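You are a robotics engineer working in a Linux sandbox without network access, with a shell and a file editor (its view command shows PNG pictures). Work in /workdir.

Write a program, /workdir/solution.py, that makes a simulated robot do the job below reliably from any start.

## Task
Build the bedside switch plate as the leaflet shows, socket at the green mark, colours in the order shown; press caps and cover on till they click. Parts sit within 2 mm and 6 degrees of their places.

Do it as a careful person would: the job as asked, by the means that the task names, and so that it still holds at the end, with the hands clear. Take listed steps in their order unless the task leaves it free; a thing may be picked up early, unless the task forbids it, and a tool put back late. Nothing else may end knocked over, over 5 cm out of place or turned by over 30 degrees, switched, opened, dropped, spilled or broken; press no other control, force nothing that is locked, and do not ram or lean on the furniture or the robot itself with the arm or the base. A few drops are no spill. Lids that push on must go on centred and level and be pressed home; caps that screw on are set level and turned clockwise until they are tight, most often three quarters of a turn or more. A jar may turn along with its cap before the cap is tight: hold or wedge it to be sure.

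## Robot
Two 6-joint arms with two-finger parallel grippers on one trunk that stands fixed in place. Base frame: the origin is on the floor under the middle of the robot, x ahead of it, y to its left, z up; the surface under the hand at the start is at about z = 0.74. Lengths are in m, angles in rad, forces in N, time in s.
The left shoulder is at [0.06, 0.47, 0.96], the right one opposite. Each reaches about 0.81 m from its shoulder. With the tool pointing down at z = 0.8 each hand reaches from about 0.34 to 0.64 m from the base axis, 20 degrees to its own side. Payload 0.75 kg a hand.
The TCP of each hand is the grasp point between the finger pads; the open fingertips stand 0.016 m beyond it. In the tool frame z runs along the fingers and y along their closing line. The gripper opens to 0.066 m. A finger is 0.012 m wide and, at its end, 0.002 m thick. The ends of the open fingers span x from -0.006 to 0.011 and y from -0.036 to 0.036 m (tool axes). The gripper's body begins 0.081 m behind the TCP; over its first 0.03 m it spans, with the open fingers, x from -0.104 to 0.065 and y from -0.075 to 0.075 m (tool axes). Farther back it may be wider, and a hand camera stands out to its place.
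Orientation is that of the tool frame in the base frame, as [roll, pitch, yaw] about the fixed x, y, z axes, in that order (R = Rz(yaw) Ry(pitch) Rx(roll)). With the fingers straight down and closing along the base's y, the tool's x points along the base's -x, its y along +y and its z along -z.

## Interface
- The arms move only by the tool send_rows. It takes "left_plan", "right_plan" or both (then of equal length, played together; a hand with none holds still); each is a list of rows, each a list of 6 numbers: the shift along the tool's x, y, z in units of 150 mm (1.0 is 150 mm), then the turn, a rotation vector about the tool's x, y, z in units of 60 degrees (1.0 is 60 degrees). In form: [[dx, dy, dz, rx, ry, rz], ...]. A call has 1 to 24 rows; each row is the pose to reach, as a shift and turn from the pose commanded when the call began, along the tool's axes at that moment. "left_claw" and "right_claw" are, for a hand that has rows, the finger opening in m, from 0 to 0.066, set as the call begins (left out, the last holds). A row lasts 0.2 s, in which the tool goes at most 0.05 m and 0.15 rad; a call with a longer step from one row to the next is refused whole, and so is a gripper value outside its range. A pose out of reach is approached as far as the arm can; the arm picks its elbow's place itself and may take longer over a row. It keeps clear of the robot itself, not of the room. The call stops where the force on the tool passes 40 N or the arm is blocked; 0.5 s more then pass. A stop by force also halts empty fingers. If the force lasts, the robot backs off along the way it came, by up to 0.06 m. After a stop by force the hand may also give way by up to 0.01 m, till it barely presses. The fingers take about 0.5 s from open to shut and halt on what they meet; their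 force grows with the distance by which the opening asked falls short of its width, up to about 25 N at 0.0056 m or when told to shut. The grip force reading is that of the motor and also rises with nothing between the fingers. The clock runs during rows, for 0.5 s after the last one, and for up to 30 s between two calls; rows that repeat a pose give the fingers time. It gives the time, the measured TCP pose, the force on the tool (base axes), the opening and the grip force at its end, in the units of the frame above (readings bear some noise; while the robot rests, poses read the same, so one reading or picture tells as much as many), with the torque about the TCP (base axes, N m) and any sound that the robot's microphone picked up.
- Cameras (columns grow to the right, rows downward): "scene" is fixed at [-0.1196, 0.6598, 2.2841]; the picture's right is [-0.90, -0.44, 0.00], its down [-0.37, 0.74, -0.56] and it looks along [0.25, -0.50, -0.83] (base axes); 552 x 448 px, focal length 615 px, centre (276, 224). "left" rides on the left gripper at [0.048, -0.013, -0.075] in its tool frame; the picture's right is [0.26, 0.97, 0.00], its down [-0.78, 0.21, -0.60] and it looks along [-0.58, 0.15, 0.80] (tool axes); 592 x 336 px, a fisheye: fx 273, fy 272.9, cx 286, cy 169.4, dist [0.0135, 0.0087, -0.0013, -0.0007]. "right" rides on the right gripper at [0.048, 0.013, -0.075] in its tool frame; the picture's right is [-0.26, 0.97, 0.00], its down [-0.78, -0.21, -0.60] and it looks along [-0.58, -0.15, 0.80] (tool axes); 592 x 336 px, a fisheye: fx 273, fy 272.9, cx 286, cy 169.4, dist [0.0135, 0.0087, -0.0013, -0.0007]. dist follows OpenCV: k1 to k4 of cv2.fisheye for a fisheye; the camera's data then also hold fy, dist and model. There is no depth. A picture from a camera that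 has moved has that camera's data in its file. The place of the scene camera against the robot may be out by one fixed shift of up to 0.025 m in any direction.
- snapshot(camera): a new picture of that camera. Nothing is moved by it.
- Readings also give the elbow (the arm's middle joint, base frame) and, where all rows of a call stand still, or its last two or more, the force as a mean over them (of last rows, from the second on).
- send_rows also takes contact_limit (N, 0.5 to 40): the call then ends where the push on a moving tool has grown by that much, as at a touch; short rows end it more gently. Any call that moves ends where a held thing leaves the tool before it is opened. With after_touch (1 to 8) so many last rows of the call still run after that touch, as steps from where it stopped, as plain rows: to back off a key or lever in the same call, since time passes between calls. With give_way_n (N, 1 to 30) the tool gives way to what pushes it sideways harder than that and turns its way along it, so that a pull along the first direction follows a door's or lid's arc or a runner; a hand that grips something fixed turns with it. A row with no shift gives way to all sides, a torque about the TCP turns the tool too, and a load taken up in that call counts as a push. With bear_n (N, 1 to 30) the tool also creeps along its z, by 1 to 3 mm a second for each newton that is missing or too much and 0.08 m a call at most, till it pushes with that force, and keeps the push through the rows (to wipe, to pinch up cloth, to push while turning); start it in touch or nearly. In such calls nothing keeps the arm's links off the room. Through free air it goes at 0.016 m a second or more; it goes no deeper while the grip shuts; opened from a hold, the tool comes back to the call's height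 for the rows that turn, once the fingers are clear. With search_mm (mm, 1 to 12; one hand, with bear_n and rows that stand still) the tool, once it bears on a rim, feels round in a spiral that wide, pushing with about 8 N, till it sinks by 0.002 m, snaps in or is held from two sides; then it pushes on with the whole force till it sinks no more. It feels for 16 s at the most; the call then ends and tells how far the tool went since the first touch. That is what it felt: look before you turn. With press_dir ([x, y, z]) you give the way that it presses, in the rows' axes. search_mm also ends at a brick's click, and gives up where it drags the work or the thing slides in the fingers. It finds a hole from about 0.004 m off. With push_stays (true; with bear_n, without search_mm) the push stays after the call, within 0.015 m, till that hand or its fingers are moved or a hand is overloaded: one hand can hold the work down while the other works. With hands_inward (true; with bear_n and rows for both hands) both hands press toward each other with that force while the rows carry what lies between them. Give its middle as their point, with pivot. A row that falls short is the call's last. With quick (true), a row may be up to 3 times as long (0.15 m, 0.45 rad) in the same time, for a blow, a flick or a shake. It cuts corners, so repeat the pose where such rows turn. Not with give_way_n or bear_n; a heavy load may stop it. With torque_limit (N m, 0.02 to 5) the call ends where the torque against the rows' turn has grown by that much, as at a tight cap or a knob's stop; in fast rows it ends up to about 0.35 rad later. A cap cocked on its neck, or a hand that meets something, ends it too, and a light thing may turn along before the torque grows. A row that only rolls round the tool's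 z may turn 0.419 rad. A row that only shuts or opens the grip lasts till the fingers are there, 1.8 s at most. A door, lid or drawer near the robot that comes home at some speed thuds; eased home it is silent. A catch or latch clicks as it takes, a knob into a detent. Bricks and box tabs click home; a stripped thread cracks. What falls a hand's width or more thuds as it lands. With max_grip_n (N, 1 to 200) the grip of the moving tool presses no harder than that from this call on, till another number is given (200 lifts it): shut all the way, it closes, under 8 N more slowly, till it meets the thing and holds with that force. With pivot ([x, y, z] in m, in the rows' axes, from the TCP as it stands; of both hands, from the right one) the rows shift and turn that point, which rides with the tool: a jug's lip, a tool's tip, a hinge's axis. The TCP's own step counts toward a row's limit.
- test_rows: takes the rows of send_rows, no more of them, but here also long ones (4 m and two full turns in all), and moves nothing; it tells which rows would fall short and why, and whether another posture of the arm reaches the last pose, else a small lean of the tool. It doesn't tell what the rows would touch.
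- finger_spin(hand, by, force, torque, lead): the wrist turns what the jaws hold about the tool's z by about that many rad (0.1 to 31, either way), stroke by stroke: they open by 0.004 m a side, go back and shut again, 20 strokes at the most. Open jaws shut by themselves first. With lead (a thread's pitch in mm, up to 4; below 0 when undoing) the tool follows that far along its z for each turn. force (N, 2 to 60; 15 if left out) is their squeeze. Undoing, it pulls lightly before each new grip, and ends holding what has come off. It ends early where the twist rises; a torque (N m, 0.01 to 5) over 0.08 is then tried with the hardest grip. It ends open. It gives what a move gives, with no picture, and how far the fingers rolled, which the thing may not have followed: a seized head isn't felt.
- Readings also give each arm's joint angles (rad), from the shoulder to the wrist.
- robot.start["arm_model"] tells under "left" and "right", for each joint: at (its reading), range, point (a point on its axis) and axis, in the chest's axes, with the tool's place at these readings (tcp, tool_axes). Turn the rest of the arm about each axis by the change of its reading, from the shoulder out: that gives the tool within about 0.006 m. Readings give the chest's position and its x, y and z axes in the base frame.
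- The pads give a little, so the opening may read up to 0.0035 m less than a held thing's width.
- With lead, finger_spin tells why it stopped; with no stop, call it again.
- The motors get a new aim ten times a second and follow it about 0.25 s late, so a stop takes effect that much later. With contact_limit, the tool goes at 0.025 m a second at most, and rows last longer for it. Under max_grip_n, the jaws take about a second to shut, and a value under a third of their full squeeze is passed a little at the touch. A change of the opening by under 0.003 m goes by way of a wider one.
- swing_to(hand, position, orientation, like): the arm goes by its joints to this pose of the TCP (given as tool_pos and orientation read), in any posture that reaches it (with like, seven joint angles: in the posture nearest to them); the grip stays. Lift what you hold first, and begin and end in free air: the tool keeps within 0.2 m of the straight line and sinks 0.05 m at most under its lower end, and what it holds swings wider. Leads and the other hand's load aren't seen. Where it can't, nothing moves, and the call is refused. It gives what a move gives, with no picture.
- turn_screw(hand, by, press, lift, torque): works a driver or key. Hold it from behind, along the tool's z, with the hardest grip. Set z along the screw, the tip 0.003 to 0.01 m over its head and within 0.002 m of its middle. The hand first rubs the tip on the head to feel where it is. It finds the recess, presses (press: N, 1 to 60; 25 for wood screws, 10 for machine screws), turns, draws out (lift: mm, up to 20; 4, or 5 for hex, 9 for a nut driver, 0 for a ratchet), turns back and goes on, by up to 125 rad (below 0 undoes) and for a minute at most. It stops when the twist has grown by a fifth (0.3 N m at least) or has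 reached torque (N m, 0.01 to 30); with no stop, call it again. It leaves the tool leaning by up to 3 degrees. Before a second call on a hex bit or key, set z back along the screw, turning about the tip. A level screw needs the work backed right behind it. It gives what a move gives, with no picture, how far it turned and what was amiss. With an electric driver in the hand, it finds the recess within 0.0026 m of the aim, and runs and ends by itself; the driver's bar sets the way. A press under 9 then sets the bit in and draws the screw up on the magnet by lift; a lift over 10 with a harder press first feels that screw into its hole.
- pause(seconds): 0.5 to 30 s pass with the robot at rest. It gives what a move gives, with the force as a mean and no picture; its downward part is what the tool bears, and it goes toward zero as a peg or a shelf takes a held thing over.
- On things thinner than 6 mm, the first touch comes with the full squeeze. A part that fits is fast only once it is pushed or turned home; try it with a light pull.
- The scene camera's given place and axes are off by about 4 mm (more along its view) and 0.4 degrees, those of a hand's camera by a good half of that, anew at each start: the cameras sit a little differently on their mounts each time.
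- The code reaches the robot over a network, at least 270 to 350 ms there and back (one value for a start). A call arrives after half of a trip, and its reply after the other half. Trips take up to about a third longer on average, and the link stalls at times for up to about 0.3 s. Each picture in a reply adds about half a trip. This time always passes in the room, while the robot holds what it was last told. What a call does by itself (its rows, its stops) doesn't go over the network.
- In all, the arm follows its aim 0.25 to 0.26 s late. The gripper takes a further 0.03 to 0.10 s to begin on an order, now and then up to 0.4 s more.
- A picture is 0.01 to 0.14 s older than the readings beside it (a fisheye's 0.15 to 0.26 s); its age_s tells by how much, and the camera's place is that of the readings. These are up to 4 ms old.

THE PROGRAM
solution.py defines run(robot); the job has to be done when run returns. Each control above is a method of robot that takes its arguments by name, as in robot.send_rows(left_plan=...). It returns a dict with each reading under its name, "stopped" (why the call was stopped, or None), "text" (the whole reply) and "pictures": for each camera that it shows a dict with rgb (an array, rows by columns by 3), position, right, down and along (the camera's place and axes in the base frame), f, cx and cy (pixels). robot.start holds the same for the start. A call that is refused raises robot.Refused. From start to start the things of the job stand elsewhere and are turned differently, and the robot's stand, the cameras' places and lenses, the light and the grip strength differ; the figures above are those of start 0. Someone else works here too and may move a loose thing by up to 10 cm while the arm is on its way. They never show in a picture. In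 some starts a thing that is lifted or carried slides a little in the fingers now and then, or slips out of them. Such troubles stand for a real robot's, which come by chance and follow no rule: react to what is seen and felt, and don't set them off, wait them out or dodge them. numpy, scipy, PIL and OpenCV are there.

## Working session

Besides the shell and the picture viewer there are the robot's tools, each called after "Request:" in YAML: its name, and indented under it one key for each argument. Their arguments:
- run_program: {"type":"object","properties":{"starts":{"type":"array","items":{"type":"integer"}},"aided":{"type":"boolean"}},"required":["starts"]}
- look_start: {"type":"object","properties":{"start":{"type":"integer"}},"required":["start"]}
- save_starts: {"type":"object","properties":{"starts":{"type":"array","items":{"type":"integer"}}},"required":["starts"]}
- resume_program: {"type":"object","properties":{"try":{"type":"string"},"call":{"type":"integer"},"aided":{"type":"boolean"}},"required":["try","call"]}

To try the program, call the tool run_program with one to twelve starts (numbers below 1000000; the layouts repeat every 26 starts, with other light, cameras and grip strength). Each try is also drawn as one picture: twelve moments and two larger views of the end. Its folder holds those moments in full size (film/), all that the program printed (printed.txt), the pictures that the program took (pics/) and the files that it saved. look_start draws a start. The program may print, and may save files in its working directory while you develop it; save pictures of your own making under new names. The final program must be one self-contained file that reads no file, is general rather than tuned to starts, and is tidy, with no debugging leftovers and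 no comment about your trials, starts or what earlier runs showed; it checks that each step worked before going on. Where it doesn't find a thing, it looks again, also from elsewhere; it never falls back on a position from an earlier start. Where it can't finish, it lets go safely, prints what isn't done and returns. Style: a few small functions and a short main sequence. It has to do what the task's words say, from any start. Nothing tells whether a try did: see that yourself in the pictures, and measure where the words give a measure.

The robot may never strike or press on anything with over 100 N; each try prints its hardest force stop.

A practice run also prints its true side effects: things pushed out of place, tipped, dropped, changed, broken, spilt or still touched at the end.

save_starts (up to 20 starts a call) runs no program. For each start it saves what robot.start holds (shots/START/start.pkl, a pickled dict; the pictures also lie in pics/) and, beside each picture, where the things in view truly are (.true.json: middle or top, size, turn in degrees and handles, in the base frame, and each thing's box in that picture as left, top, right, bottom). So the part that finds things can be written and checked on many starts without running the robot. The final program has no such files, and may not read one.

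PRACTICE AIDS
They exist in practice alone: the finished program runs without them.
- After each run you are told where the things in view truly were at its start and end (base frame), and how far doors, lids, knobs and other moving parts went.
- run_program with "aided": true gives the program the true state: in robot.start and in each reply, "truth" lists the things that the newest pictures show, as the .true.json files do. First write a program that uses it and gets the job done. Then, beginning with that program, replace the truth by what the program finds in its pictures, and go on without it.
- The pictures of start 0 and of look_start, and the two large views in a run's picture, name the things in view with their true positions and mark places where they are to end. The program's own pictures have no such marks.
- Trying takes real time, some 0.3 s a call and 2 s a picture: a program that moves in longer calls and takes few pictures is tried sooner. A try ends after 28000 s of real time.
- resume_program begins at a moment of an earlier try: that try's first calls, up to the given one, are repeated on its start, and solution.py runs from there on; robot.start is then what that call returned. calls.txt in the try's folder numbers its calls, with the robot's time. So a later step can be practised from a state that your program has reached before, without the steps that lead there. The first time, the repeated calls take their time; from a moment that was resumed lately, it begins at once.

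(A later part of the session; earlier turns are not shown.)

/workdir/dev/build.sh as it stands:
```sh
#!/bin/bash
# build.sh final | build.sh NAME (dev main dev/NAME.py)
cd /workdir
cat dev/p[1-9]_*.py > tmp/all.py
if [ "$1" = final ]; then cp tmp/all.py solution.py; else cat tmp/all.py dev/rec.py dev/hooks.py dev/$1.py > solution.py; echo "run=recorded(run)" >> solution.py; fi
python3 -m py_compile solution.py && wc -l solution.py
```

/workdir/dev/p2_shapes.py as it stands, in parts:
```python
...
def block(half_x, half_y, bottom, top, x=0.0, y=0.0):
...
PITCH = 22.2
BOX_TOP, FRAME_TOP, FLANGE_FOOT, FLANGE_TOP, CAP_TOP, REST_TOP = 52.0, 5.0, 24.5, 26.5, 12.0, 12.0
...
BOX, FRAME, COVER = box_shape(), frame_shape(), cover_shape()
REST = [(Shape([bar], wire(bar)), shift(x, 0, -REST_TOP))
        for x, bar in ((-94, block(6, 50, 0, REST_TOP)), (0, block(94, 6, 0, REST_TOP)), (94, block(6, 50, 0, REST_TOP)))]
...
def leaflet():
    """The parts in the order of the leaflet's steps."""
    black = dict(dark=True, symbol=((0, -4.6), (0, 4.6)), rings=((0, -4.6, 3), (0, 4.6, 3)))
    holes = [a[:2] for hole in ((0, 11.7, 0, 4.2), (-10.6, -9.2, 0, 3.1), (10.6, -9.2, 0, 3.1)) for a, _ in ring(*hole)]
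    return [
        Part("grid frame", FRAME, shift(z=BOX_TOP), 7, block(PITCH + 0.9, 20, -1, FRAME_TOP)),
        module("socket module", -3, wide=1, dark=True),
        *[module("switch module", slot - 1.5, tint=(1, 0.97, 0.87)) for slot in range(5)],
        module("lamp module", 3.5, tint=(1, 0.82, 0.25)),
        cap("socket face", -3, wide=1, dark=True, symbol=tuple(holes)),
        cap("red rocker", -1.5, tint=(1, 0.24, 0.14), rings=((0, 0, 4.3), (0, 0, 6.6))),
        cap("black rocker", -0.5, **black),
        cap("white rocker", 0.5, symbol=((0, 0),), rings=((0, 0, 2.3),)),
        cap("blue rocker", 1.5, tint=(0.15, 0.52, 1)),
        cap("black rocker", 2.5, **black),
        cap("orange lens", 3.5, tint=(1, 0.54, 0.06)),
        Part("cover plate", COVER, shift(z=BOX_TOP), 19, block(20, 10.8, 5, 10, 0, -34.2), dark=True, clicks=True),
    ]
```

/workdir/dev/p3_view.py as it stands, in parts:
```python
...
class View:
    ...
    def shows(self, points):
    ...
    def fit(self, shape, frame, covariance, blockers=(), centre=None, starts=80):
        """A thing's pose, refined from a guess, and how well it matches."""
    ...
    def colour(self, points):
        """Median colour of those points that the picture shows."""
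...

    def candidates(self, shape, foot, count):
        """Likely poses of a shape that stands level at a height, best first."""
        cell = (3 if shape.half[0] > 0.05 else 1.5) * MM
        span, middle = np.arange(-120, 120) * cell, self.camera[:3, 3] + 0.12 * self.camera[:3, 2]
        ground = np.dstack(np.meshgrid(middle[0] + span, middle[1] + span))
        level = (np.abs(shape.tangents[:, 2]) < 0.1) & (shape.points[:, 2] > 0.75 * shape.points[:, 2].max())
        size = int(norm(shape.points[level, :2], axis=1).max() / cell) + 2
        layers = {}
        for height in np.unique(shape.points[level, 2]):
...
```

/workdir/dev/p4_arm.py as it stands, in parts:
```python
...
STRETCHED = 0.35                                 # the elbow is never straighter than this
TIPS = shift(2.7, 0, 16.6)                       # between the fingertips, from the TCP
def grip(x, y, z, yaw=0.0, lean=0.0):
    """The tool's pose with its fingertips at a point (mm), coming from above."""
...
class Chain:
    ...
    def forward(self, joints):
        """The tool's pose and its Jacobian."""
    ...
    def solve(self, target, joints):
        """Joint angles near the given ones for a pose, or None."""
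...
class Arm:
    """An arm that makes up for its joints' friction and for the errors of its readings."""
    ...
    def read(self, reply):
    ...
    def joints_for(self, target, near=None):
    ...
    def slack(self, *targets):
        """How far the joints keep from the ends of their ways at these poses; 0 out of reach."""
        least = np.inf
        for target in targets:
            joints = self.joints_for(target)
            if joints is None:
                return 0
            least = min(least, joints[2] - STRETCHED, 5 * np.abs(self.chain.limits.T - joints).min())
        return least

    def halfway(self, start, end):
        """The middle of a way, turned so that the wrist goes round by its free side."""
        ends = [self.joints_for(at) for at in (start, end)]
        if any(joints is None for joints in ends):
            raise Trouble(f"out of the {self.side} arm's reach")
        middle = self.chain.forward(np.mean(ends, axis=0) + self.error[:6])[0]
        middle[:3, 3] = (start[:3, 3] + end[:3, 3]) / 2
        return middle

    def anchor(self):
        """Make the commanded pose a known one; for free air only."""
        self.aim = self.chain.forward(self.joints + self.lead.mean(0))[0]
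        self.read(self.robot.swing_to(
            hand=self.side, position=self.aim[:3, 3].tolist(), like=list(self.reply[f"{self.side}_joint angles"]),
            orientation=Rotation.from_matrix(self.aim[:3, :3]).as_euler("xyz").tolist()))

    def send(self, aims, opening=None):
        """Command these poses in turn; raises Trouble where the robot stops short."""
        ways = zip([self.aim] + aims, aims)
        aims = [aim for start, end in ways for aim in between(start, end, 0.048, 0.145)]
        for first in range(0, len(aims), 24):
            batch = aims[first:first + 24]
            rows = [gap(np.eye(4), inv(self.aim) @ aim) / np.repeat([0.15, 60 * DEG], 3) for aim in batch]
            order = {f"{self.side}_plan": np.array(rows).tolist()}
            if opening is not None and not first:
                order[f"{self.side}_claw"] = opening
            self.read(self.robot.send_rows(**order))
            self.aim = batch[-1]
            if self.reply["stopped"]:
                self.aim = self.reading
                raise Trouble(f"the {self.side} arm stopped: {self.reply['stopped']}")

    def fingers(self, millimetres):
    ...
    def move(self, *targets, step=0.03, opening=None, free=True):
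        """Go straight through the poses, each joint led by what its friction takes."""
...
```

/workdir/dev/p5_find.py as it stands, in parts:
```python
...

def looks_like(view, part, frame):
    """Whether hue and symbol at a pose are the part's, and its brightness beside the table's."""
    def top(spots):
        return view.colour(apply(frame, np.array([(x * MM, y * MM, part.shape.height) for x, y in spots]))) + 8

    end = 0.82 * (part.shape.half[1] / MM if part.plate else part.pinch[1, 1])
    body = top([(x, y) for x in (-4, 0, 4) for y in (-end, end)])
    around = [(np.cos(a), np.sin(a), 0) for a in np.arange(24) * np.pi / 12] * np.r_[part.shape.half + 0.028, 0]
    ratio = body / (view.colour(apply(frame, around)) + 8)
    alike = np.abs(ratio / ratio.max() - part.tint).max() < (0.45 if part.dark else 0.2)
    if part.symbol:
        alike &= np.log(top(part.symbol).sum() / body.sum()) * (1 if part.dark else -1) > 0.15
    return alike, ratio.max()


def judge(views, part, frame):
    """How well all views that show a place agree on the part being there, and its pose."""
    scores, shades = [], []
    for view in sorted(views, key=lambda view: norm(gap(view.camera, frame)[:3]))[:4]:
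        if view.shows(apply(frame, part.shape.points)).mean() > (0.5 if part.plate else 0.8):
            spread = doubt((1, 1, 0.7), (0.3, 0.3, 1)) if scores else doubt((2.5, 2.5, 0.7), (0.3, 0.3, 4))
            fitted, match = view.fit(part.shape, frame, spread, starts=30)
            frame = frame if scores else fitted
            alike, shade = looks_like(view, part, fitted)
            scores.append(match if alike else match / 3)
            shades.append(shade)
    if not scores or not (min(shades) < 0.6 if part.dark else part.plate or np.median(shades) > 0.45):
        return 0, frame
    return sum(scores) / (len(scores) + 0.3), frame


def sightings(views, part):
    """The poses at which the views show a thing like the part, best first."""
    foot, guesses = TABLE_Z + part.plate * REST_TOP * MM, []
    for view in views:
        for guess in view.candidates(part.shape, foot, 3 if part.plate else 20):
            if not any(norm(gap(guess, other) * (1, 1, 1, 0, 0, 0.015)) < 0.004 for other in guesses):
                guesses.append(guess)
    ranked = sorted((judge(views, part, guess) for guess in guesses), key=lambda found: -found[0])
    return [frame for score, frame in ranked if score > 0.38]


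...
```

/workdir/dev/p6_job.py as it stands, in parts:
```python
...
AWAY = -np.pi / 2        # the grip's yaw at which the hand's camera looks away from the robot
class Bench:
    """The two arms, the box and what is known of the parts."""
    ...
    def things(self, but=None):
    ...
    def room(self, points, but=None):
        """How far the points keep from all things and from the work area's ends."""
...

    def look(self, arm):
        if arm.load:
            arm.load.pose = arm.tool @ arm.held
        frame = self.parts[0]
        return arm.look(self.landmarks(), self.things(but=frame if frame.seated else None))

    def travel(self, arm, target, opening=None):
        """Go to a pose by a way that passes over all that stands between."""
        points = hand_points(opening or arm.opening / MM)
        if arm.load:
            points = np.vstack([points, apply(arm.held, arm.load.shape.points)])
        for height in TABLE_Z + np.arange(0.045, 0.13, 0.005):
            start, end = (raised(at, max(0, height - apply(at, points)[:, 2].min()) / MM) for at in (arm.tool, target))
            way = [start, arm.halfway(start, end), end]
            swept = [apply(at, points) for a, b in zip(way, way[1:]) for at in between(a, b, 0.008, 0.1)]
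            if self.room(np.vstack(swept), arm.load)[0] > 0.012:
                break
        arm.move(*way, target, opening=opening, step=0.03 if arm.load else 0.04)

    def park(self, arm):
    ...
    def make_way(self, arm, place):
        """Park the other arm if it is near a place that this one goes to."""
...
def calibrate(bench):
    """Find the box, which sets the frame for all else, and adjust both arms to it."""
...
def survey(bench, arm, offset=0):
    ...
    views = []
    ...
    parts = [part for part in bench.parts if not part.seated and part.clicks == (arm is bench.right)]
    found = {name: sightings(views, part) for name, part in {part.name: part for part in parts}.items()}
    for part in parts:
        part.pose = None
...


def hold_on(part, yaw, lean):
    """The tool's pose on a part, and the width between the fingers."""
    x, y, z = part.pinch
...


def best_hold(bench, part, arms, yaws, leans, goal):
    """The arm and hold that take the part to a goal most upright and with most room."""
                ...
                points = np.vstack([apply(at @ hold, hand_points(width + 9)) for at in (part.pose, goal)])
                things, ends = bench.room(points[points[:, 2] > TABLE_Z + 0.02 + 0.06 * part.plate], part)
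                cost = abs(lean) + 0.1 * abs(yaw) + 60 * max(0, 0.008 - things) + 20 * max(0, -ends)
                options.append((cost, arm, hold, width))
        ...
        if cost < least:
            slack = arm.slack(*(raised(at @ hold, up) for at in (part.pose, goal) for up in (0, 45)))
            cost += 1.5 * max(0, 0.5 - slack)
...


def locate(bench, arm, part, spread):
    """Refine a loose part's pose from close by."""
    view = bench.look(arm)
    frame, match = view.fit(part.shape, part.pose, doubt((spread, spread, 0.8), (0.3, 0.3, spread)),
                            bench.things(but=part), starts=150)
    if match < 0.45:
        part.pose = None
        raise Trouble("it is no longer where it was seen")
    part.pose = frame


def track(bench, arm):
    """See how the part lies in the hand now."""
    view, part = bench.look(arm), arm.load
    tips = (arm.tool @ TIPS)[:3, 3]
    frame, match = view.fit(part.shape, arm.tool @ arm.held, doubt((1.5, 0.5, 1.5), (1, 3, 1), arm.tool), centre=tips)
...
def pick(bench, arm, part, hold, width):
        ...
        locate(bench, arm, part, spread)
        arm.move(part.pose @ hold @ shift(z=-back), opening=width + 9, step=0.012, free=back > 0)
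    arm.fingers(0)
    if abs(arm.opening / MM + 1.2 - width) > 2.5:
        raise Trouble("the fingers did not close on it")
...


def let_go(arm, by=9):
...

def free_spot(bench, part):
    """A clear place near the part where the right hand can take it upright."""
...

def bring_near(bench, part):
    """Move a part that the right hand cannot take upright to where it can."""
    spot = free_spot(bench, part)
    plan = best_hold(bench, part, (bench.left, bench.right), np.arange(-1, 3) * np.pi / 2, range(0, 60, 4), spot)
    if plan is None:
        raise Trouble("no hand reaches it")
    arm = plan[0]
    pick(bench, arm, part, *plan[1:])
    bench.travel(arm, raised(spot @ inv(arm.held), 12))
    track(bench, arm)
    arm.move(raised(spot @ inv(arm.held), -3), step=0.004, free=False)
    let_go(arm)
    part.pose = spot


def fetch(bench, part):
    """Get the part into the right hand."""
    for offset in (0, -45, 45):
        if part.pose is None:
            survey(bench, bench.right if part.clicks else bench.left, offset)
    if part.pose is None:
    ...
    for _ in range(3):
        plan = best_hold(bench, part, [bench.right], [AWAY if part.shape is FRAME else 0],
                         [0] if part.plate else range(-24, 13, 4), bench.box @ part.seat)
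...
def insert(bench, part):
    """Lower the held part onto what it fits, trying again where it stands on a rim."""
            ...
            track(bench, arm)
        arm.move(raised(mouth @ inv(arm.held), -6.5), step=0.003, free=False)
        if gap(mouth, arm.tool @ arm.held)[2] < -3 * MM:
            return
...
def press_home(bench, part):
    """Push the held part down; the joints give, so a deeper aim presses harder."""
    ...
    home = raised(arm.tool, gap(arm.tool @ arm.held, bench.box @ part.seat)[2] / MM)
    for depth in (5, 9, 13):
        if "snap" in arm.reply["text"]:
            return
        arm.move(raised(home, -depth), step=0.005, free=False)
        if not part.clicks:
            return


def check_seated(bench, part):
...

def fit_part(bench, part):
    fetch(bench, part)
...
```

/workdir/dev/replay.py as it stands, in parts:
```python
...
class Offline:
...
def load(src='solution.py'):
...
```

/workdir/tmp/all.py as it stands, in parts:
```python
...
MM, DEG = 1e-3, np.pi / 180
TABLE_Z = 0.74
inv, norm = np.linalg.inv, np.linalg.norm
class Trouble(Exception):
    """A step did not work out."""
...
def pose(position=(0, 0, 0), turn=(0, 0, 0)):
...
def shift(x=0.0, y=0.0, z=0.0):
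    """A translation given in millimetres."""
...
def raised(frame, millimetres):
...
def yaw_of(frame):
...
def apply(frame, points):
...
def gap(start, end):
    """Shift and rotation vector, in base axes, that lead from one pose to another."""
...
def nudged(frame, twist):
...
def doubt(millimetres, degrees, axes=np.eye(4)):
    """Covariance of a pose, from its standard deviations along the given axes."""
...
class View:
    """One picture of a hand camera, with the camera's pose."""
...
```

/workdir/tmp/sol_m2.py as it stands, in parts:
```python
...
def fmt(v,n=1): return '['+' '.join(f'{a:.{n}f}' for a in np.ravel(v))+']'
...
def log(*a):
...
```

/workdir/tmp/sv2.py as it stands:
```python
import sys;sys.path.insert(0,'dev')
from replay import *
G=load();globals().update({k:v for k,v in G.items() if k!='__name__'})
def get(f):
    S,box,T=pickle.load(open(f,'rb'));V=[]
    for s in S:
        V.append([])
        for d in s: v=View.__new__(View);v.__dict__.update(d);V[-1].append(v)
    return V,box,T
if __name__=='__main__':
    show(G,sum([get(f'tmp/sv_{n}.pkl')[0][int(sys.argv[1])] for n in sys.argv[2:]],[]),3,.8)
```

```bash
cd /workdir && python3 - <<'E'
def sub(f,*pairs):
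    s=open(f).read()
    for a,b in zip(pairs[::2],pairs[1::2]):
        assert s.count(a)==1,(f,a,s.count(a))
        s=s.replace(a,b)
    open(f,'w').write(s)
def func(f,name,new):
    import re
    s=open(f).read();m=re.search(r'^def %s\(.*?(?=^\S|\Z)'%name,s[:],re.S|re.M)
    i=s.index('def %s('%name) if not s.startswith('def '+name) else 0
    i=re.search(r'^def %s\('%name,s,re.M).start();m=re.search(r'^\S',s[i+1:].split('\n',1)[1],re.M)
    j=len(s) if m is None else s.index('\n',i)+1+m.start()
    open(f,'w').write(s[:i]+(new.strip('\n')+'\n\n\n' if new else '')+s[j:])
import inspect
open('dev/ed.py','w').write('''import re
def sub(f,*pairs):
    f='/workdir/dev/'+f;s=open(f).read()
    for a,b in zip(pairs[::2],pairs[1::2]):
        assert s.count(a)==1,(f,a,s.count(a))
        s=s.replace(a,b)
    open(f,'w').write(s)
def func(f,name,new):
    f='/workdir/dev/'+f;s=open(f).read()
    i=re.search(r'^def %s\\('%name,s,re.M).start();k=s.index('\\n',i)+1;m=re.search(r'^\\S',s[k:],re.M)
    j=len(s) if m is None else k+m.start()
    open(f,'w').write(s[:i]+(new.strip('\\n')+'\\n\\n\\n' if new else '')+s[j:])
''')
E
cat > tmp/e.py <<'E'
import sys;sys.path.insert(0,'dev')
from ed import *
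sub('p2_shapes.py','''block(PITCH + 0.9, 20, -1, FRAME_TOP)),''','''block(PITCH + 0.9, 20, -1, FRAME_TOP), (0.91, 0.94, 1)),''',
 'tint=(1, 0.97, 0.87)','tint=(1, 0.96, 0.85)','(1, 0.24, 0.14)','(1, 0.26, 0.15)','(0.15, 0.52, 1)','(0.21, 0.55, 1)','(1, 0.54, 0.06)','(1, 0.55, 0.09)',
 'COVER, shift(z=BOX_TOP), 19, block(20, 10.8, 5, 10, 0, -34.2), dark=True, clicks=True)','COVER, shift(z=BOX_TOP + FRAME_TOP), 14, block(20, 10.8, 5, 10, 0, -34.2), clicks=True)')
sub('p3_view.py','''    def candidates(self''','''    def white(self):
        """The colour of the lit table."""
        pixels = self.image[::4, ::4][self.free[::4, ::4] > 0]
        order = np.argsort(pixels.sum(1))
        return pixels[order[int(0.7 * len(order)):int(0.9 * len(order))]].mean(0)

    def candidates(self''')
func('p5_find.py','looks_like','''
def top_colour(view, part, frame, spots):
    """The colour at spots (mm) of a part's top, beside the table's."""
    points = np.array([(x * MM, y * MM, part.shape.height) for x, y in spots])
    return (view.colour(apply(frame, points)) + 8) / (view.white() + 8)


def likeness(view, part, frame):
    """How much the hue, shade and symbol at a pose are the part's, from 0 to 1."""
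    end = 0.82 * (part.shape.half[1] / MM if part.plate else part.pinch[1, 1])
    body = top_colour(view, part, frame, [(x, y) for x in (-4, 0, 4) for y in (-end, end)])
    faults = [np.abs(body / body.max() - part.tint).max() * min(1, body.max() / 0.6) / 0.24,
              (body.max() - 0.3) / 0.35 if part.dark else 0 if part.plate else (0.6 - body.max()) / 0.3]
    if part.symbol:
        contrast = np.log(top_colour(view, part, frame, part.symbol).sum() / body.sum())
        faults.append(1 - abs(contrast) / 0.8)
    return np.exp(-np.sum(np.nan_to_num(faults, nan=0.7).clip(0) ** 4))
''')
func('p5_find.py','judge','''
def judge(views, part, frame):
    """How well the nearest views that show a place agree on the part being there, and its pose."""
    points = apply(frame, part.shape.points)
    views = [view for view in views if view.shows(points).mean() > (0.5 if part.plate else 0.75)]
    scores = []
    for view in sorted(views, key=lambda view: norm(gap(view.camera, frame)[:3]))[:3]:
        spread = doubt((1.3, 1.3, 0.7), (0.3, 0.3, 1)) if scores else doubt((2.5, 2.5, 0.7), (0.3, 0.3, 4))
        fitted, match = view.fit(part.shape, frame, spread, starts=30)
        frame = frame if scores else fitted
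        scores.append(match * likeness(view, part, fitted))
        if scores[0] < 0.1:
            break
    return sum(scores) / (len(scores) + 0.2), frame
''')
func('p5_find.py','sightings','''
def sightings(views, part):
    """Where the views show a thing like the part: scores and poses."""
    guesses = []
    for view in views:
        for guess in view.candidates(part.shape, TABLE_Z + part.plate * REST_TOP * MM, 4 if part.plate else 20):
            if not any(norm(gap(guess, other) * (1, 1, 1, 0, 0, 0.015)) < 0.004 for other in guesses):
                guesses.append(guess)
    return [found for found in (judge(views, part, guess) for guess in guesses) if found[0] > 0.36]
''')
func('p6_job.py','survey','''
def survey(bench, arm, weave=45):
    """Look over an arm's side of the table and note where the loose parts stand."""
    side, views = -270 if arm is bench.left else 260, []
    for row, y in enumerate((-240, -180, -120, -60, 0, 55, 55)):
        stations = [bench.box @ grip(side + weave * (-1) ** row, y, 165, AWAY, lean * DEG)
                    for lean in range(15 * (y > 0), 50, 5)]
        station = next((at for at in stations if arm.slack(at) > 0.15), None)
        if station is not None:
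            bench.make_way(arm, station)
            bench.travel(arm, station, 4)
            views.append(bench.look(arm))
    parts = [part for part in bench.parts if not part.seated and part.clicks == (arm is bench.right)]
    found = [(*sighting, name) for name, part in {part.name: part for part in parts}.items()
             for sighting in sightings(views, part)]
    for part in parts:
        part.pose = None
    for _, at, name in sorted(found, key=lambda sighting: -sighting[0] - 0.1 * ("socket" in sighting[2])):
        part = next((part for part in parts if part.name == name and part.pose is None), None)
        if part and bench.vacant(part, at):
            part.pose = at
            bench.rests += [(bar, at @ under) for bar, under in REST] * part.plate
''')
sub('p6_job.py','''    def look(self, arm):''','''    def vacant(self, part, frame):
        """Whether no other thing stands where the part would at this pose."""
        return self.room(apply(frame, part.shape.points * (0.7, 0.7, 0)), part)[0] > 0

    def look(self, arm):''')
func('p6_job.py','hold_on','''
def hold_on(pinch, yaw, lean):
    """The tool's pose on a block, and the width between the fingers."""
    x, y, z = pinch
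    width = np.ptp(y) * abs(np.cos(yaw)) + np.ptp(x) * abs(np.sin(yaw))
    return grip(x.mean(), y.mean(), z[0] + 4.8 * abs(np.sin(lean)), yaw, lean), width
''')
sub('p6_job.py','def best_hold(bench, part, arms, yaws, leans, goal):','def best_hold(bench, part, pinch, arms, yaws, leans, goal):','hold_on(part, yaw, lean)\n                points','hold_on(pinch, yaw, lean)\n                points',
 'points[points[:, 2] > TABLE_Z + 0.02 + 0.06 * part.plate]','points[points[:, 2] > TABLE_Z + 0.08 * part.plate]',
 'cost = abs(lean) + 0.1 * abs(yaw) + 60','cost = abs(lean) + 0.1 * abs(yaw) + 2 * abs(np.sin(2 * yaw)) + 60',
 '''    plan = best_hold(bench, part, (bench.left, bench.right), np.arange(-1, 3) * np.pi / 2, range(0, 60, 4), spot)
''','''    height = part.shape.height / MM
    pinch = block(*part.shape.half / MM, max(3, height - 15), height)
    plan = best_hold(bench, part, pinch, (bench.left, bench.right), np.arange(-11, 13) * 15 * DEG, range(0, 65, 5), spot)
''','best_hold(bench, part, [bench.right]','best_hold(bench, part, part.pinch, [bench.right]',
 '''    for offset in (0, -45, 45):''','''    for weave in (-45, 90, -90):''','else bench.left, offset)','else bench.left, weave)',
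 '''opening=width + 9, step''','''opening=min(66, width + 9), step''',
 '''    if abs(arm.opening / MM + 1.2 - width) > 2.5:''','''    if not 0.7 * width - 2 < arm.opening / MM < width + 1.5:''',
 '''        arm.move(raised(mouth @ inv(arm.held), -6.5), step=0.003, free=False)
        if gap(mouth, arm.tool @ arm.held)[2] < -3 * MM:''','''        depth = np.clip((inv(arm.held) @ TIPS)[2, 3] / MM - 1, 3, 6.5) if part.shape is COVER else 6.5
        arm.move(raised(mouth @ inv(arm.held), -depth), step=0.003, free=False)
        if gap(mouth, arm.tool @ arm.held)[2] < -0.45 * depth * MM:''')
func('p6_job.py','locate','''
def locate(bench, arm, part, spread):
    """Refine a loose part's pose from close by, and make sure that it is that part."""
    view, guesses = bench.look(arm), [part.pose]
    if spread > 2:
        guesses += [at for at in view.candidates(part.shape, part.pose[2, 3], 8)
                    if norm(gap(at, part.pose)[:3]) < 2 * part.shape.half.max() and bench.vacant(part, at)]
    fits = [view.fit(part.shape, at, doubt((spread, spread, 0.8), (0.3, 0.3, spread)), bench.things(but=part), starts=150)
            for at in guesses]
    frame, match = max(fits, key=lambda fit: fit[1] - 0.1 * abs(gap(part.pose, fit[0])[5]))
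    if match < 0.42 or likeness(view, part, frame) < 0.2 or norm(gap(part.pose, frame)[:3]) > 0.018:
        part.pose = None
        raise Trouble("it is no longer where it was seen")
    part.pose = frame
''')
func('p6_job.py','fit_part','''
def press_on(bench, part, along=0):
    """Press a part in its place down with the fingertips; tells whether it clicked."""
    arm = bench.right
    tops = [bench.box @ part.seat @ grip(along, 0, part.shape.height / MM, 0, lean * DEG) for lean in (0, 6, 12)]
    top = next((at for at in tops if arm.slack(at) > 0.45), tops[-1])
    arm.move(raised(top, 18), opening=62 if part.plate else 14)
    for depth in (9, 14):
        arm.move(raised(top, -depth), step=0.004, free=False)
        clicked = "snap" in arm.reply["text"]
        if clicked:
            break
    arm.move(raised(top, 20), step=0.012)
    return clicked


def fit_part(bench, part):
    fetch(bench, part)
    insert(bench, part)
    if part.shape is COVER:
        let_go(bench.right, 6)
        if not any([press_on(bench, part, along) for along in (0, -70, 70)]):
            raise Trouble("it did not click")
    else:
        press_home(bench, part)
        let_go(bench.right)
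    check_seated(bench, part)
''')
sub('p6_job.py','''    for depth in (5, 9, 13):
        if "snap" in arm.reply["text"]:
            return
        arm.move(raised(home, -depth), step=0.005, free=False)
        if not part.clicks:
            return
''','''    for depth in (5, 9, 13):
        if "snap" not in arm.reply["text"]:
            arm.move(raised(home, -depth), step=0.005, free=False)
        if "snap" in arm.reply["text"] or not part.clicks:
            return
    raise Trouble("it did not click")
''')
E
python3 tmp/e.py; cat > dev/m3.py <<'E'
def run(robot):
    global B
    B=bench=Bench(robot);R=B.right
    calibrate(bench)
    survey(bench,bench.left);survey(bench,bench.right)
    for part in bench.parts:
        for i in range(3):
            try:
                fit_part(bench,part);break
            except Trouble as e:
                if 'no longer' in str(e): continue
                robot.pause(seconds=1.5)
                for c in ('left','right','scene'): robot.snapshot(camera=c)
                raise
    B.park(R)
E
dev/build.sh m3; cat > tmp/d7.py <<'E'
import sys;sys.path.insert(0,'tmp')
from sv2 import *
import time
for f in sys.argv[1:]:
  V,box,T=get(f);t0=time.time();out=[]
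  for p in {p.name:p for p in leaflet()}.values():
    S=sightings(V[p.clicks],p);tr=[t for t in T if p.name in t['name']]
    near=lambda f,q,d,a: norm(f[:2,3]-q['centre'][:2])<d and abs(yaw_of(f)/DEG-q['yaw'])<a
    good=[max([s for s,f in S if near(f,q,.028,9)],default=0) for q in tr];bad=max([s for s,f in S if not any(near(f,q,.1 if p.plate else .04,999) for q in tr)],default=0)
    out.append(p.name[:3]+p.name.split()[1][0]+' '+','.join('%d'%(g*100) for g in good)+('/%d'%(bad*100) if bad else ''))
  print(f[7:-4],'%ds'%(time.time()-t0),'  '.join(out),flush=True)
E
ls tmp/sv_012*.pkl | xargs -P2 -n1 python3 tmp/d7.py
```

```text
1049 solution.py
012_start0 25s grif 71/44  socm 60/37  swim 63,61,72,66,60/48  lamm 65  socf 73  redr 72  blar 78,76/47  whir 54  blur 70  oral 85  covp 74/38
012_start3 25s grif 73  socm 79/48  swim 65,67,68,71,73/38  lamm 80  socf 60/45  redr 70  blar 72,76/48  whir 52/45  blur 80  oral 82  covp 70/49
012_start9 25s grif 72  socm 58/46  swim 62,66,70,60,73/38  lamm 69  socf 63/48  redr 71  blar 68,66/42  whir 57  blur 76  oral 73  covp 72Traceback (most recent call last):
  File "/workdir/tmp/d7.py", line 2, in <module>
    from sv2 import *
  File "/workdir/tmp/sv2.py", line 2, in <module>
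    from replay import *
  File "/workdir/dev/replay.py", line 5, in <module>
    if os.path.exists('/workdir/tmp/a.png'): os.remove('/workdir/tmp/a.png')
                                             ~~~~~~~~~^^^^^^^^^^^^^^^^^^^^^^
FileNotFoundError: [Errno 2] No such file or directory: '/workdir/tmp/a.png'
```

```bash
cd /workdir && sed -i "s|^if os.path.exists('/workdir/tmp/a.png'): os.remove('/workdir/tmp/a.png')|os.system('rm -f /workdir/tmp/a.png')|" dev/replay.py && cat > tmp/dry.py <<'E'
# dry run with a kinematic stand-in and stubbed vision: finds crashes and reach problems
import sys;sys.path.insert(0,'dev')
from replay import *
import time
for s in sys.argv[1:]:
    G=load();globals().update({k:v for k,v in G.items() if k!='__name__'})
    R=Offline.__new__(Offline);R.start=pickle.load(open(f'shots/{s}/start.pkl','rb'));R.log=[];R.i=0;R.fake=True;R.last=dict(R.start,stopped=None,text='');R.pics=dict(R.start['pictures']);R.aim={}
    T={}
    for f in glob.glob(f'shots/{s}/pics/*.true.json'):
        d=json.load(open(f));d=d if isinstance(d,list) else d.get('things',d)
        for t in d:
            if 'centre' in t: T[(t['name'],tuple(np.round(t['centre'],3)))]=t
    bx=[t['centre'][0]+.08 for t in T.values() if t['name']=='blue dispenser pump head'];box=pose((bx[0] if bx else .51,-.19,.74),(0,0,-np.pi/2))
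    G['sightings']=lambda v,p,*a,**k:[(.8,pose((*t['centre'][:2],.74+.012*p.plate),(0,0,t['yaw']*DEG))) for t in T.values() if p.name in t['name']]
    def fb(arm,st): arm.move(st[0],opening=66);return box,arm.look()
    G['find_box']=fb;G['likeness']=lambda *a:1
    View.align=lambda s,*a,**k:(np.zeros(6),.8,np.eye(6)*1e7);View.candidates=lambda *a,**k:[];View.mask_fingers=lambda *a:0
    W=[0];op=G['pick']
    def pk(b,arm,part,hold,width): W[0]=width;return op(b,arm,part,hold,width)
    G['pick']=pk
    def send(s,aims,opening=None):
        for a in aims:
            j=s.chain.solve(a,s.joints)
            if j is None: G['log']('NOTE aim unreachable',s.side,a[:3,3])
            else: s.joints=j
        s.joints=s.joints-s.lead.mean(0);s.aim=aims[-1];s.reply=dict(s.reply,text='heard: snap')
        if hasattr(s,'sounds'): s.sounds+='snap'
        if opening is not None: s.opening=opening or (W[0]-1.2)*MM
    Arm.send=send;Arm.read=(lambda o:lambda s,r:None if getattr(s,'aim',None) is not None else o(s,r))(Arm.read)
    t0=time.time();G['run'](R);L=G['LOGL']
    print(s,'%ds'%(time.time()-t0),fmt(box[0,3],3),sum(p.seated for p in G['B'].parts),' '.join(l.split(' [')[0].split()[-1][0]+'%d'%round(np.degrees(np.arccos(-float(l.split('] ')[-2].split()[-1])))) for l in L if ' PICK' in l),[l[5:] for l in L if 'TROUBLE' in l or 'NOTE' in l][:4],flush=True)
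    if 'Traceback' in L[-1]: print('\n'.join(l for l in L[-1].split('During')[0].split('\n') if '^' not in l)[-700:])
E
seq 0 19 | xargs -P2 -n2 python3 tmp/dry.py 2>&1 | cut -c1-260
```

```text
2 9s [0.510] 16 r0 l30 r0 r0 l0 r0 l0 r0 l0 r0 l20 r0 l14 r0 r0 r0 r0 r0 r24 r0 r0 r0 []
0 10s [0.510] 16 r0 l40 r0 l14 r0 r11 l0 r0 l0 r0 l14 r0 l30 r0 r0 r0 r0 r0 r8 r0 r0 r0 []
1 9s [0.510] 16 r0 l40 r0 r8 l14 r0 l0 r0 l0 r0 l0 r0 l20 r0 r0 r0 r0 r0 r0 r0 r0 r0 []
3 12s [0.510] 16 r0 l50 r0 l20 r0 l20 r0 l20 r0 l20 r0 l20 r0 l35 r0 r0 r0 r0 r0 r20 r0 r0 r0 []
4 9s [0.510] 16 r0 l20 r0 r11 r11 l0 r0 l0 r0 l55 r0 r30 r0 r0 r0 r0 r0 r8 r0 r0 r0 []
6 9s [0.510] 16 r0 l30 r0 r11 l0 r0 l14 r0 l0 r0 l0 r0 r30 r0 r0 r8 r0 r0 r0 r0 r0 r0 []
5 9s [0.510] 16 r0 l20 r0 r11 l14 r0 l0 r0 l0 r0 l14 r0 r30 r0 r0 r0 r0 r0 r0 r0 r0 r0 []
7 9s [0.510] 16 r0 l35 r0 r0 l14 r0 l0 r0 l0 r0 l24 r0 l30 r0 r0 r0 r0 r0 r0 r0 r0 r0 []
8 9s [0.510] 16 r0 l0 r0 r8 l14 r0 l0 r0 l0 r0 l30 r0 r35 r0 r0 r0 r0 r0 r11 r0 r0 r0 []
10 7s [0.510] 16 r0 l14 r0 r11 r11 r8 l0 r0 l35 r0 l14 r0 r0 r0 r0 r0 r16 r0 r0 r0 []
EXC KeyError('scene_orientation')
9 2s [0.510] 1 r0 l60 r0 ["TROUBLE out of the left arm's reach"]
 "solution.py", line 724, in make_way
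    self.park(other)
  File "solution.py", line 718, in park
    self.travel(arm, target, 66)
  File "solution.py", line 712, in travel
    arm.move(*way, target, opening=opening, step=0.03 if arm.load else 0.04)
  File "solution.py", line 993, in <lambda>
    setattr(cls,name,lambda s,*a,**k: fn(orig,s,*a,**k))
  File "solution.py", line 998, in _move
    r=o(s,*t,**k); log('move',s.side[0],fmt(t[-1][:3,3]*1e3),'miss',fmt(gap(t[-1],s.tool)*U),'F',fmt(s.reply[s.side+'_contact_force'],0),'o%.1f'%(s.opening*1e3)); return r
  File "solution.py", line 549, in move
    raise Trouble(f"out of the {self.side} arm's reach")
Trouble: out of the left arm's reach


11 9s [0.510] 16 r0 l45 r0 r8 l14 r0 l14 r0 l0 r0 l30 r0 r24 r0 r0 r0 r0 r0 r0 r0 r0 r0 []
12 10s [0.510] 16 r0 l24 r0 l20 r0 l20 r0 l11 r0 l20 r0 l11 r0 l45 r0 r11 r0 r0 r0 r0 r0 r0 r0 []
14 10s [0.510] 16 r0 l40 r0 l20 r0 r8 l0 r0 l0 r0 l0 r0 r40 r0 r0 r0 r0 r0 r8 r0 r0 r0 []
13 8s [0.510] 16 r0 l11 r0 r11 l0 r0 l0 r0 l0 r0 l0 r0 l30 r0 r0 r0 r0 r0 r24 r0 r0 r0 []
16 8s [0.510] 16 r0 l14 r0 r8 r11 l14 r0 l0 r0 l14 r0 r30 r0 r0 r0 r0 r0 r24 r0 r0 r0 []
15 9s [0.510] 16 r0 l35 r0 r8 l0 r0 l14 r0 l14 r0 l14 r0 l35 r0 r0 r0 r0 r0 r0 r0 r0 r0 []
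EXC KeyError('scene_orientation')
18 6s [0.510] 7 r0 l35 r0 r0 l14 r0 l0 r0 l0 r0 l11 r0 r11 ["TROUBLE out of the right arm's reach"]
17 9s [0.510] 16 r0 l30 r0 r0 l14 r0 l14 r0 l0 r0 l0 r0 l24 r0 r0 r0 r0 r0 r0 r0 r0 r0 []
  96 Traceback (most recent call last):
  File "solution.py", line 1042, in run
    fit_part(bench,part);break
  File "solution.py", line 950, in fit_part
    insert(bench, part)
  File "solution.py", line 894, in insert
    bench.travel(arm, raised(seat @ inv(arm.held), part.entry + 24))
  File "solution.py", line 708, in travel
    way = [start, arm.halfway(start, end), end]
  File "solution.py", line 507, in halfway
    raise Trouble(f"out of the {self.side} arm's reach")
Trouble: out of the right arm's reach


19 9s [0.510] 16 r0 l14 r0 r11 l14 r0 l0 r0 l0 r0 l30 r0 l35 r0 r0 r0 r0 r0 r8 r0 r0 r0 []
```

```bash
cd /workdir && cat > tmp/d8.py <<'E'
import sys
src=open('tmp/dry.py').read().replace("t0=time.time();","""oj=Arm.joints_for
    H=[]
    def jf(s,t,near=None):
        r=oj(s,t,near);H.append((t[:3,3]*1e3,s.joints if near is None else near,r));return r
    Arm.joints_for=jf
    t0=time.time();""")+"    for h in H[-7:]: print(*h)\n"
exec(src.replace("if 'Traceback'","if 0 and 'Traceback'"))
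E
python3 tmp/d8.py 9 18
```

```text
EXC KeyError('scene_orientation')
9 2s [0.510] 1 r0 l60 r0 ["TROUBLE out of the left arm's reach"]
[313.37  27.14 843.52] [ 1.29  0.57  1.88  1.49 -0.63 -0.56] [ 1.23  0.47  2.04  1.16 -0.51 -0.25]
[309.3   46.43 851.82] [ 1.23  0.47  2.04  1.16 -0.51 -0.25] [ 1.15  0.39  2.17  0.71 -0.45  0.16]
[305.23  65.71 860.13] [ 1.15  0.39  2.17  0.71 -0.45  0.16] [ 1.06  0.32  2.28  0.19 -0.47  0.62]
[301.17  85.   868.44] [ 1.06  0.32  2.28  0.19 -0.47  0.62] [ 0.95  0.28  2.37 -0.26 -0.56  0.98]
[297.1  104.28 876.75] [ 0.95  0.28  2.37 -0.26 -0.56  0.98] [ 0.94  0.16  2.36 -0.39 -0.3   1.14]
[293.03 123.57 885.06] [ 0.94  0.16  2.36 -0.39 -0.3   1.14] [ 0.94  0.07  2.34 -1.4  -0.09  2.18]
[288.97 142.86 893.37] [ 0.94  0.07  2.34 -1.4  -0.09  2.18] None
EXC KeyError('scene_orientation')
18 6s [0.510] 7 r0 l35 r0 r0 l14 r0 l0 r0 l0 r0 l11 r0 r11 ["TROUBLE out of the right arm's reach"]
[ 510.   -268.51  865.8 ] [ 0.79  1.16  0.52  0.19  1.36 -1.1 ] [ 0.34  0.54  1.46  0.22  1.08 -1.33]
[466.24  -4.78 849.  ] [ 0.79  1.16  0.52  0.19  1.36 -1.1 ] [ 0.79  1.14  0.4   0.18  1.51 -1.08]
[ 510.   -268.51  865.8 ] [ 0.79  1.16  0.52  0.19  1.36 -1.1 ] [ 0.34  0.54  1.46  0.22  1.08 -1.33]
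[466.24  -4.78 854.  ] [ 0.79  1.16  0.52  0.19  1.36 -1.1 ] [ 0.79  1.14  0.37  0.18  1.53 -1.07]
[ 510.   -268.51  865.8 ] [ 0.79  1.16  0.52  0.19  1.36 -1.1 ] [ 0.34  0.54  1.46  0.22  1.08 -1.33]
[466.24  -4.78 859.  ] [ 0.79  1.16  0.52  0.19  1.36 -1.1 ] None
[ 510.   -268.51  865.8 ] [ 0.79  1.16  0.52  0.19  1.36 -1.1 ] [ 0.34  0.54  1.46  0.22  1.08 -1.33]
```

```bash
cd /workdir && cat > tmp/e.py <<'E'
import sys;sys.path.insert(0,'dev')
from ed import *
sub('p4_arm.py','least = min(least, joints[2] - STRETCHED, 5 *','least = min(least, joints[2] - STRETCHED, 2 * joints[4] - 0.4, 5 *',
'''    def halfway(self''','''    def drawn_in(self, target):
        """The pose, brought as far toward the shoulder as the arm needs."""
        inward = np.r_[(self.chain.pivots[1] - target[:3, 3])[:2], 0, 0, 0, 0]
        nearer = (nudged(target, inward * share) for share in np.arange(0, 0.2, 0.01))
        return next((at for at in nearer if self.slack(at) > 0.05), target)

    def halfway(self''')
sub('p6_job.py','''            start, end = (raised(at, max(0, height - apply(at, points)[:, 2].min()) / MM) for at in (arm.tool, target))
''','''            start, end = (arm.drawn_in(raised(at, max(0, height - apply(at, points)[:, 2].min()) / MM))
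                          for at in (arm.tool, target))
''')
func('p6_job.py','free_spot','''
def free_spot(bench, part, arm, reach):
    """A clear place near the part, no farther than reach from an arm's shoulder."""
    x, y = np.meshgrid(np.arange(-340, 340, 8), np.arange(-190, 120, 8))
    spots = apply(bench.box, np.c_[x.ravel(), y.ravel(), np.zeros(x.size)] * MM)
    footprint = (part.shape.points[::3] * (1, 1, 0)) @ bench.box[:3, :3].T - (0, 0, 0.02)
    room = bench.room(spots[:, None] + footprint, part)[0]
    stretch = norm((spots - arm.chain.pivots[1])[:, :2], axis=1)
    cost = norm(spots - part.pose[:3, 3], axis=1) + 20 * (0.022 - room).clip(0) + 20 * (stretch - reach).clip(0)
    return pose(spots[cost.argmin()], (0, 0, yaw_of(bench.box)))
''')
func('p6_job.py','bring_near','''
def bring_near(bench, part):
    """Move a part that the right hand cannot take upright toward where it can."""
    height = part.shape.height / MM
    pinch = block(*part.shape.half / MM, max(3, height - 15), height)
    for toward in ((bench.right, 0.555), (bench.left, 0.58), (bench.left, 0.65), (bench.right, 0.65)):
        spot = free_spot(bench, part, *toward)
        plan = best_hold(bench, part, pinch, (bench.left, bench.right), np.arange(-11, 13) * 15 * DEG, range(0, 65, 5), spot)
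        if plan:
            break
    else:
        raise Trouble("no hand reaches it")
    arm = plan[0]
    pick(bench, arm, part, *plan[1:])
    bench.travel(arm, raised(spot @ inv(arm.held), 12))
    track(bench, arm)
    arm.move(raised(spot @ inv(arm.held), -3), step=0.004, free=False)
    let_go(arm)
    part.pose = spot
''')
E
python3 tmp/e.py; dev/build.sh m3; echo 9 18 3 4 14 12| xargs -P2 -n2 python3 tmp/dry.py 2>&1 | cut -c1-260
```

```text
1059 solution.py
EXC KeyError('scene_orientation')
9 2s [0.510] 1 r0 l60 r0 ["TROUBLE out of the left arm's reach"]
solution.py", line 731, in make_way
    self.park(other)
  File "solution.py", line 725, in park
    self.travel(arm, target, 66)
  File "solution.py", line 719, in travel
    arm.move(*way, target, opening=opening, step=0.03 if arm.load else 0.04)
  File "solution.py", line 1003, in <lambda>
    setattr(cls,name,lambda s,*a,**k: fn(orig,s,*a,**k))
  File "solution.py", line 1008, in _move
    r=o(s,*t,**k); log('move',s.side[0],fmt(t[-1][:3,3]*1e3),'miss',fmt(gap(t[-1],s.tool)*U),'F',fmt(s.reply[s.side+'_contact_force'],0),'o%.1f'%(s.opening*1e3)); return r
  File "solution.py", line 555, in move
    raise Trouble(f"out of the {self.side} arm's reach")
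Trouble: out of the left arm's reach


18 8s [0.510] 16 r0 l35 r0 r0 l14 r0 l0 r0 l0 r0 l11 r0 r11 r0 r0 r0 r0 r0 r0 r0 r0 []
3 12s [0.510] 16 r0 l50 r0 l20 r0 l20 r0 l20 r0 l20 r0 l20 r0 l35 r0 r0 r0 r0 r0 r20 r0 r0 r0 []
4 8s [0.510] 16 r0 l20 r0 r11 r11 l0 r0 l0 r0 l55 r0 r30 r0 r0 r0 r0 r8 r8 r0 r0 r0 []
14 10s [0.510] 16 r0 l40 r0 l20 r0 r8 l0 r0 l0 r0 l0 r0 r40 r0 r0 r0 r0 r0 r8 r0 r0 r0 []
12 10s [0.510] 16 r0 l24 r0 l20 r0 l20 r0 l11 r0 l20 r0 l11 r0 l45 r0 r11 r0 r0 r0 r0 r0 r0 r0 []
```

```bash
cd /workdir && cat > tmp/e.py <<'E'
import sys;sys.path.insert(0,'dev')
from ed import *
s=open('dev/p4_arm.py').read();i=s.index('    def halfway');j=s.index('    def anchor')
open('dev/p4_arm.py','w').write(s[:i]+'''    def route(self, start, end):
        """Poses on a straight line, turned so that the wrist's joints move evenly."""
        first, last = self.joints_for(start, self.joints), self.joints_for(end)
        if first is None or last is None:
            raise Trouble(f"out of the {self.side} arm's reach")
        count = int(max(norm(gap(start, end)[:3]) / 0.028, np.abs(last - first).max() / 0.11)) + 2
        way = np.array([self.chain.forward(joints + self.error[:6])[0] for joints in np.linspace(first, last, count)])
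        way[:, :3, 3] = np.linspace(start[:3, 3], end[:3, 3], count)
        return list(way)

'''+s[j:])
sub('p6_job.py','way = [start, arm.halfway(start, end), end]','way = arm.route(start, end)')
sub('p4_arm.py','''            if self.reply["stopped"]:
                self.aim = self.reading
                raise Trouble(f"the {self.side} arm stopped: {self.reply['stopped']}")''','''            if self.reply["stopped"] or "out of reach" in self.reply["text"]:
                self.aim = self.reading
                raise Trouble(f"the {self.side} arm stopped: {self.reply['stopped'] or 'out of reach'}")''')
E
python3 tmp/e.py; dev/build.sh m3; seq 0 19| xargs -P2 -n2 python3 tmp/dry.py 2>&1 | cut -c1-260 | grep -v ' 16 r0.*\[\]$'; python3 - <<'E'
import pickle
st,log=pickle.load(open('/workdir/runs/012_start3/log.pkl','rb'));print(log[100][2]['text'][-500:]);print(sum('out of reach' in c[2]['text'] for c in log))
E
```

```text
1060 solution.py
EXC KeyError('scene_orientation')
9 2s [0.510] 1 r0 l60 ["TROUBLE out of the left arm's reach"]
eturn o(b,arm,part,hold,width)
  File "solution.py", line 836, in pick
    bench.travel(arm, part.pose @ hold @ shift(z=-55), 66)
  File "solution.py", line 720, in travel
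    arm.move(*way, target, opening=opening, step=0.03 if arm.load else 0.04)
  File "solution.py", line 1004, in <lambda>
    setattr(cls,name,lambda s,*a,**k: fn(orig,s,*a,**k))
  File "solution.py", line 1009, in _move
    r=o(s,*t,**k); log('move',s.side[0],fmt(t[-1][:3,3]*1e3),'miss',fmt(gap(t[-1],s.tool)*U),'F',fmt(s.reply[s.side+'_contact_force'],0),'o%.1f'%(s.opening*1e3)); return r
  File "solution.py", line 556, in move
    raise Trouble(f"out of the {self.side} arm's reach")
Trouble: out of the left arm's reach


taken
0
```

```bash
cd /workdir && python3 tmp/d8.py 9 | tail -4; cat > tmp/d3.py <<'E'
import sys;sys.path.insert(0,'dev')
from replay import *
G=load();globals().update(G)
class R: start=pickle.load(open('shots/3/start.pkl','rb'))
B=Bench(R);L=B.left
at=pose((.627,-.011,.74),(0,0,-116*DEG));spot=pose((.37,-.02,.74),(0,0,-np.pi/2))
for yaw in (-90,-105):
    for lean in range(40,65,5):
        h,w=hold_on(block(22,22,19,34),yaw*DEG,lean*DEG)
        J=[L.joints_for(t) for t in (at@h,at@h@shift(z=-55),raised(at@h,45),spot@h)]
        if J[0] is not None: print(yaw,lean,*[None if j is None else fmt(j[1:5],2) for j in J])
E
python3 tmp/d3.py
```

```text
[477.78  80.14 847.06] [ 0.65  0.5   1.86  1.75  0.3  -1.45] [ 0.67  0.55  1.82  2.06  0.26 -1.77]
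[493.57  69.39 840.93] [ 0.67  0.55  1.82  2.06  0.26 -1.77] [ 0.69  0.61  1.76  2.4   0.23 -2.12]
[509.35  58.63 834.81] [ 0.69  0.61  1.76  2.4   0.23 -2.12] [ 0.72  0.67  1.7   2.79  0.22 -2.52]
[525.13  47.87 828.68] [ 0.72  0.67  1.7   2.79  0.22 -2.52] None
-90 55 [1.20 0.79 -0.90 0.34] [0.96 1.18 -1.33 0.30] [1.11 0.83 -0.79 0.38] [0.96 1.32 -1.21 1.00]
-90 60 [1.19 0.87 -1.38 0.29] [0.97 1.25 -1.85 0.32] [1.09 0.92 -1.21 0.31] [0.99 1.32 -1.31 1.05]
-105 50 [1.20 0.75 0.04 0.32] [0.94 1.15 0.07 0.18] [1.10 0.78 0.03 0.38] [0.83 1.53 -1.34 0.71]
-105 55 [1.17 0.86 0.09 0.15] [0.93 1.25 1.13 0.02] [1.07 0.90 0.06 0.21] [0.85 1.55 -1.49 0.77]
-105 60 [1.16 0.94 -1.17 -0.01] [0.94 1.32 -0.10 -0.16] [1.06 0.99 0.26 0.05] [0.88 1.57 -1.61 0.83]
```

```bash
cd /workdir && cat > tmp/e.py <<'E'
import sys;sys.path.insert(0,'dev')
from ed import *
sub('p4_arm.py','''        way = np.array([self.chain.forward(joints + self.error[:6])[0] for joints in np.linspace(first, last, count)])
        way[:, :3, 3] = np.linspace(start[:3, 3], end[:3, 3], count)
        return list(way)
''','''        way = []
        for joints, place in zip(np.linspace(first, last, count) + self.error[:6],
                                 np.linspace(start[:3, 3], end[:3, 3], count) - self.error[6:]):
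            for _ in range(5):
                tool, jacobian = self.chain.forward(joints)
                joints[:3] += np.linalg.solve(jacobian[:3, :3], place - tool[:3, 3]).clip(-0.3, 0.3)
                joints[2] = max(joints[2], STRETCHED + 0.03)
            way.append(pose(self.error[6:]) @ tool)
        return way
''')
sub('p6_job.py','''            slack = arm.slack(*(raised(at @ hold, up) for at in (part.pose, goal) for up in (0, 45)))''',
'''            slack = arm.slack(*(pose for at in (part.pose @ hold, goal @ hold)
                                for pose in (at, raised(at, 45), at @ shift(z=-55))))'''.replace('pose for at','near for at').replace('for pose in','for near in'))
E
python3 tmp/e.py; dev/build.sh m3; seq 0 19| xargs -P2 -n2 python3 tmp/dry.py 2>&1 | cut -c1-260 | grep -v ' 16 r0.*\[\]$'
```

```text
1067 solution.py
```

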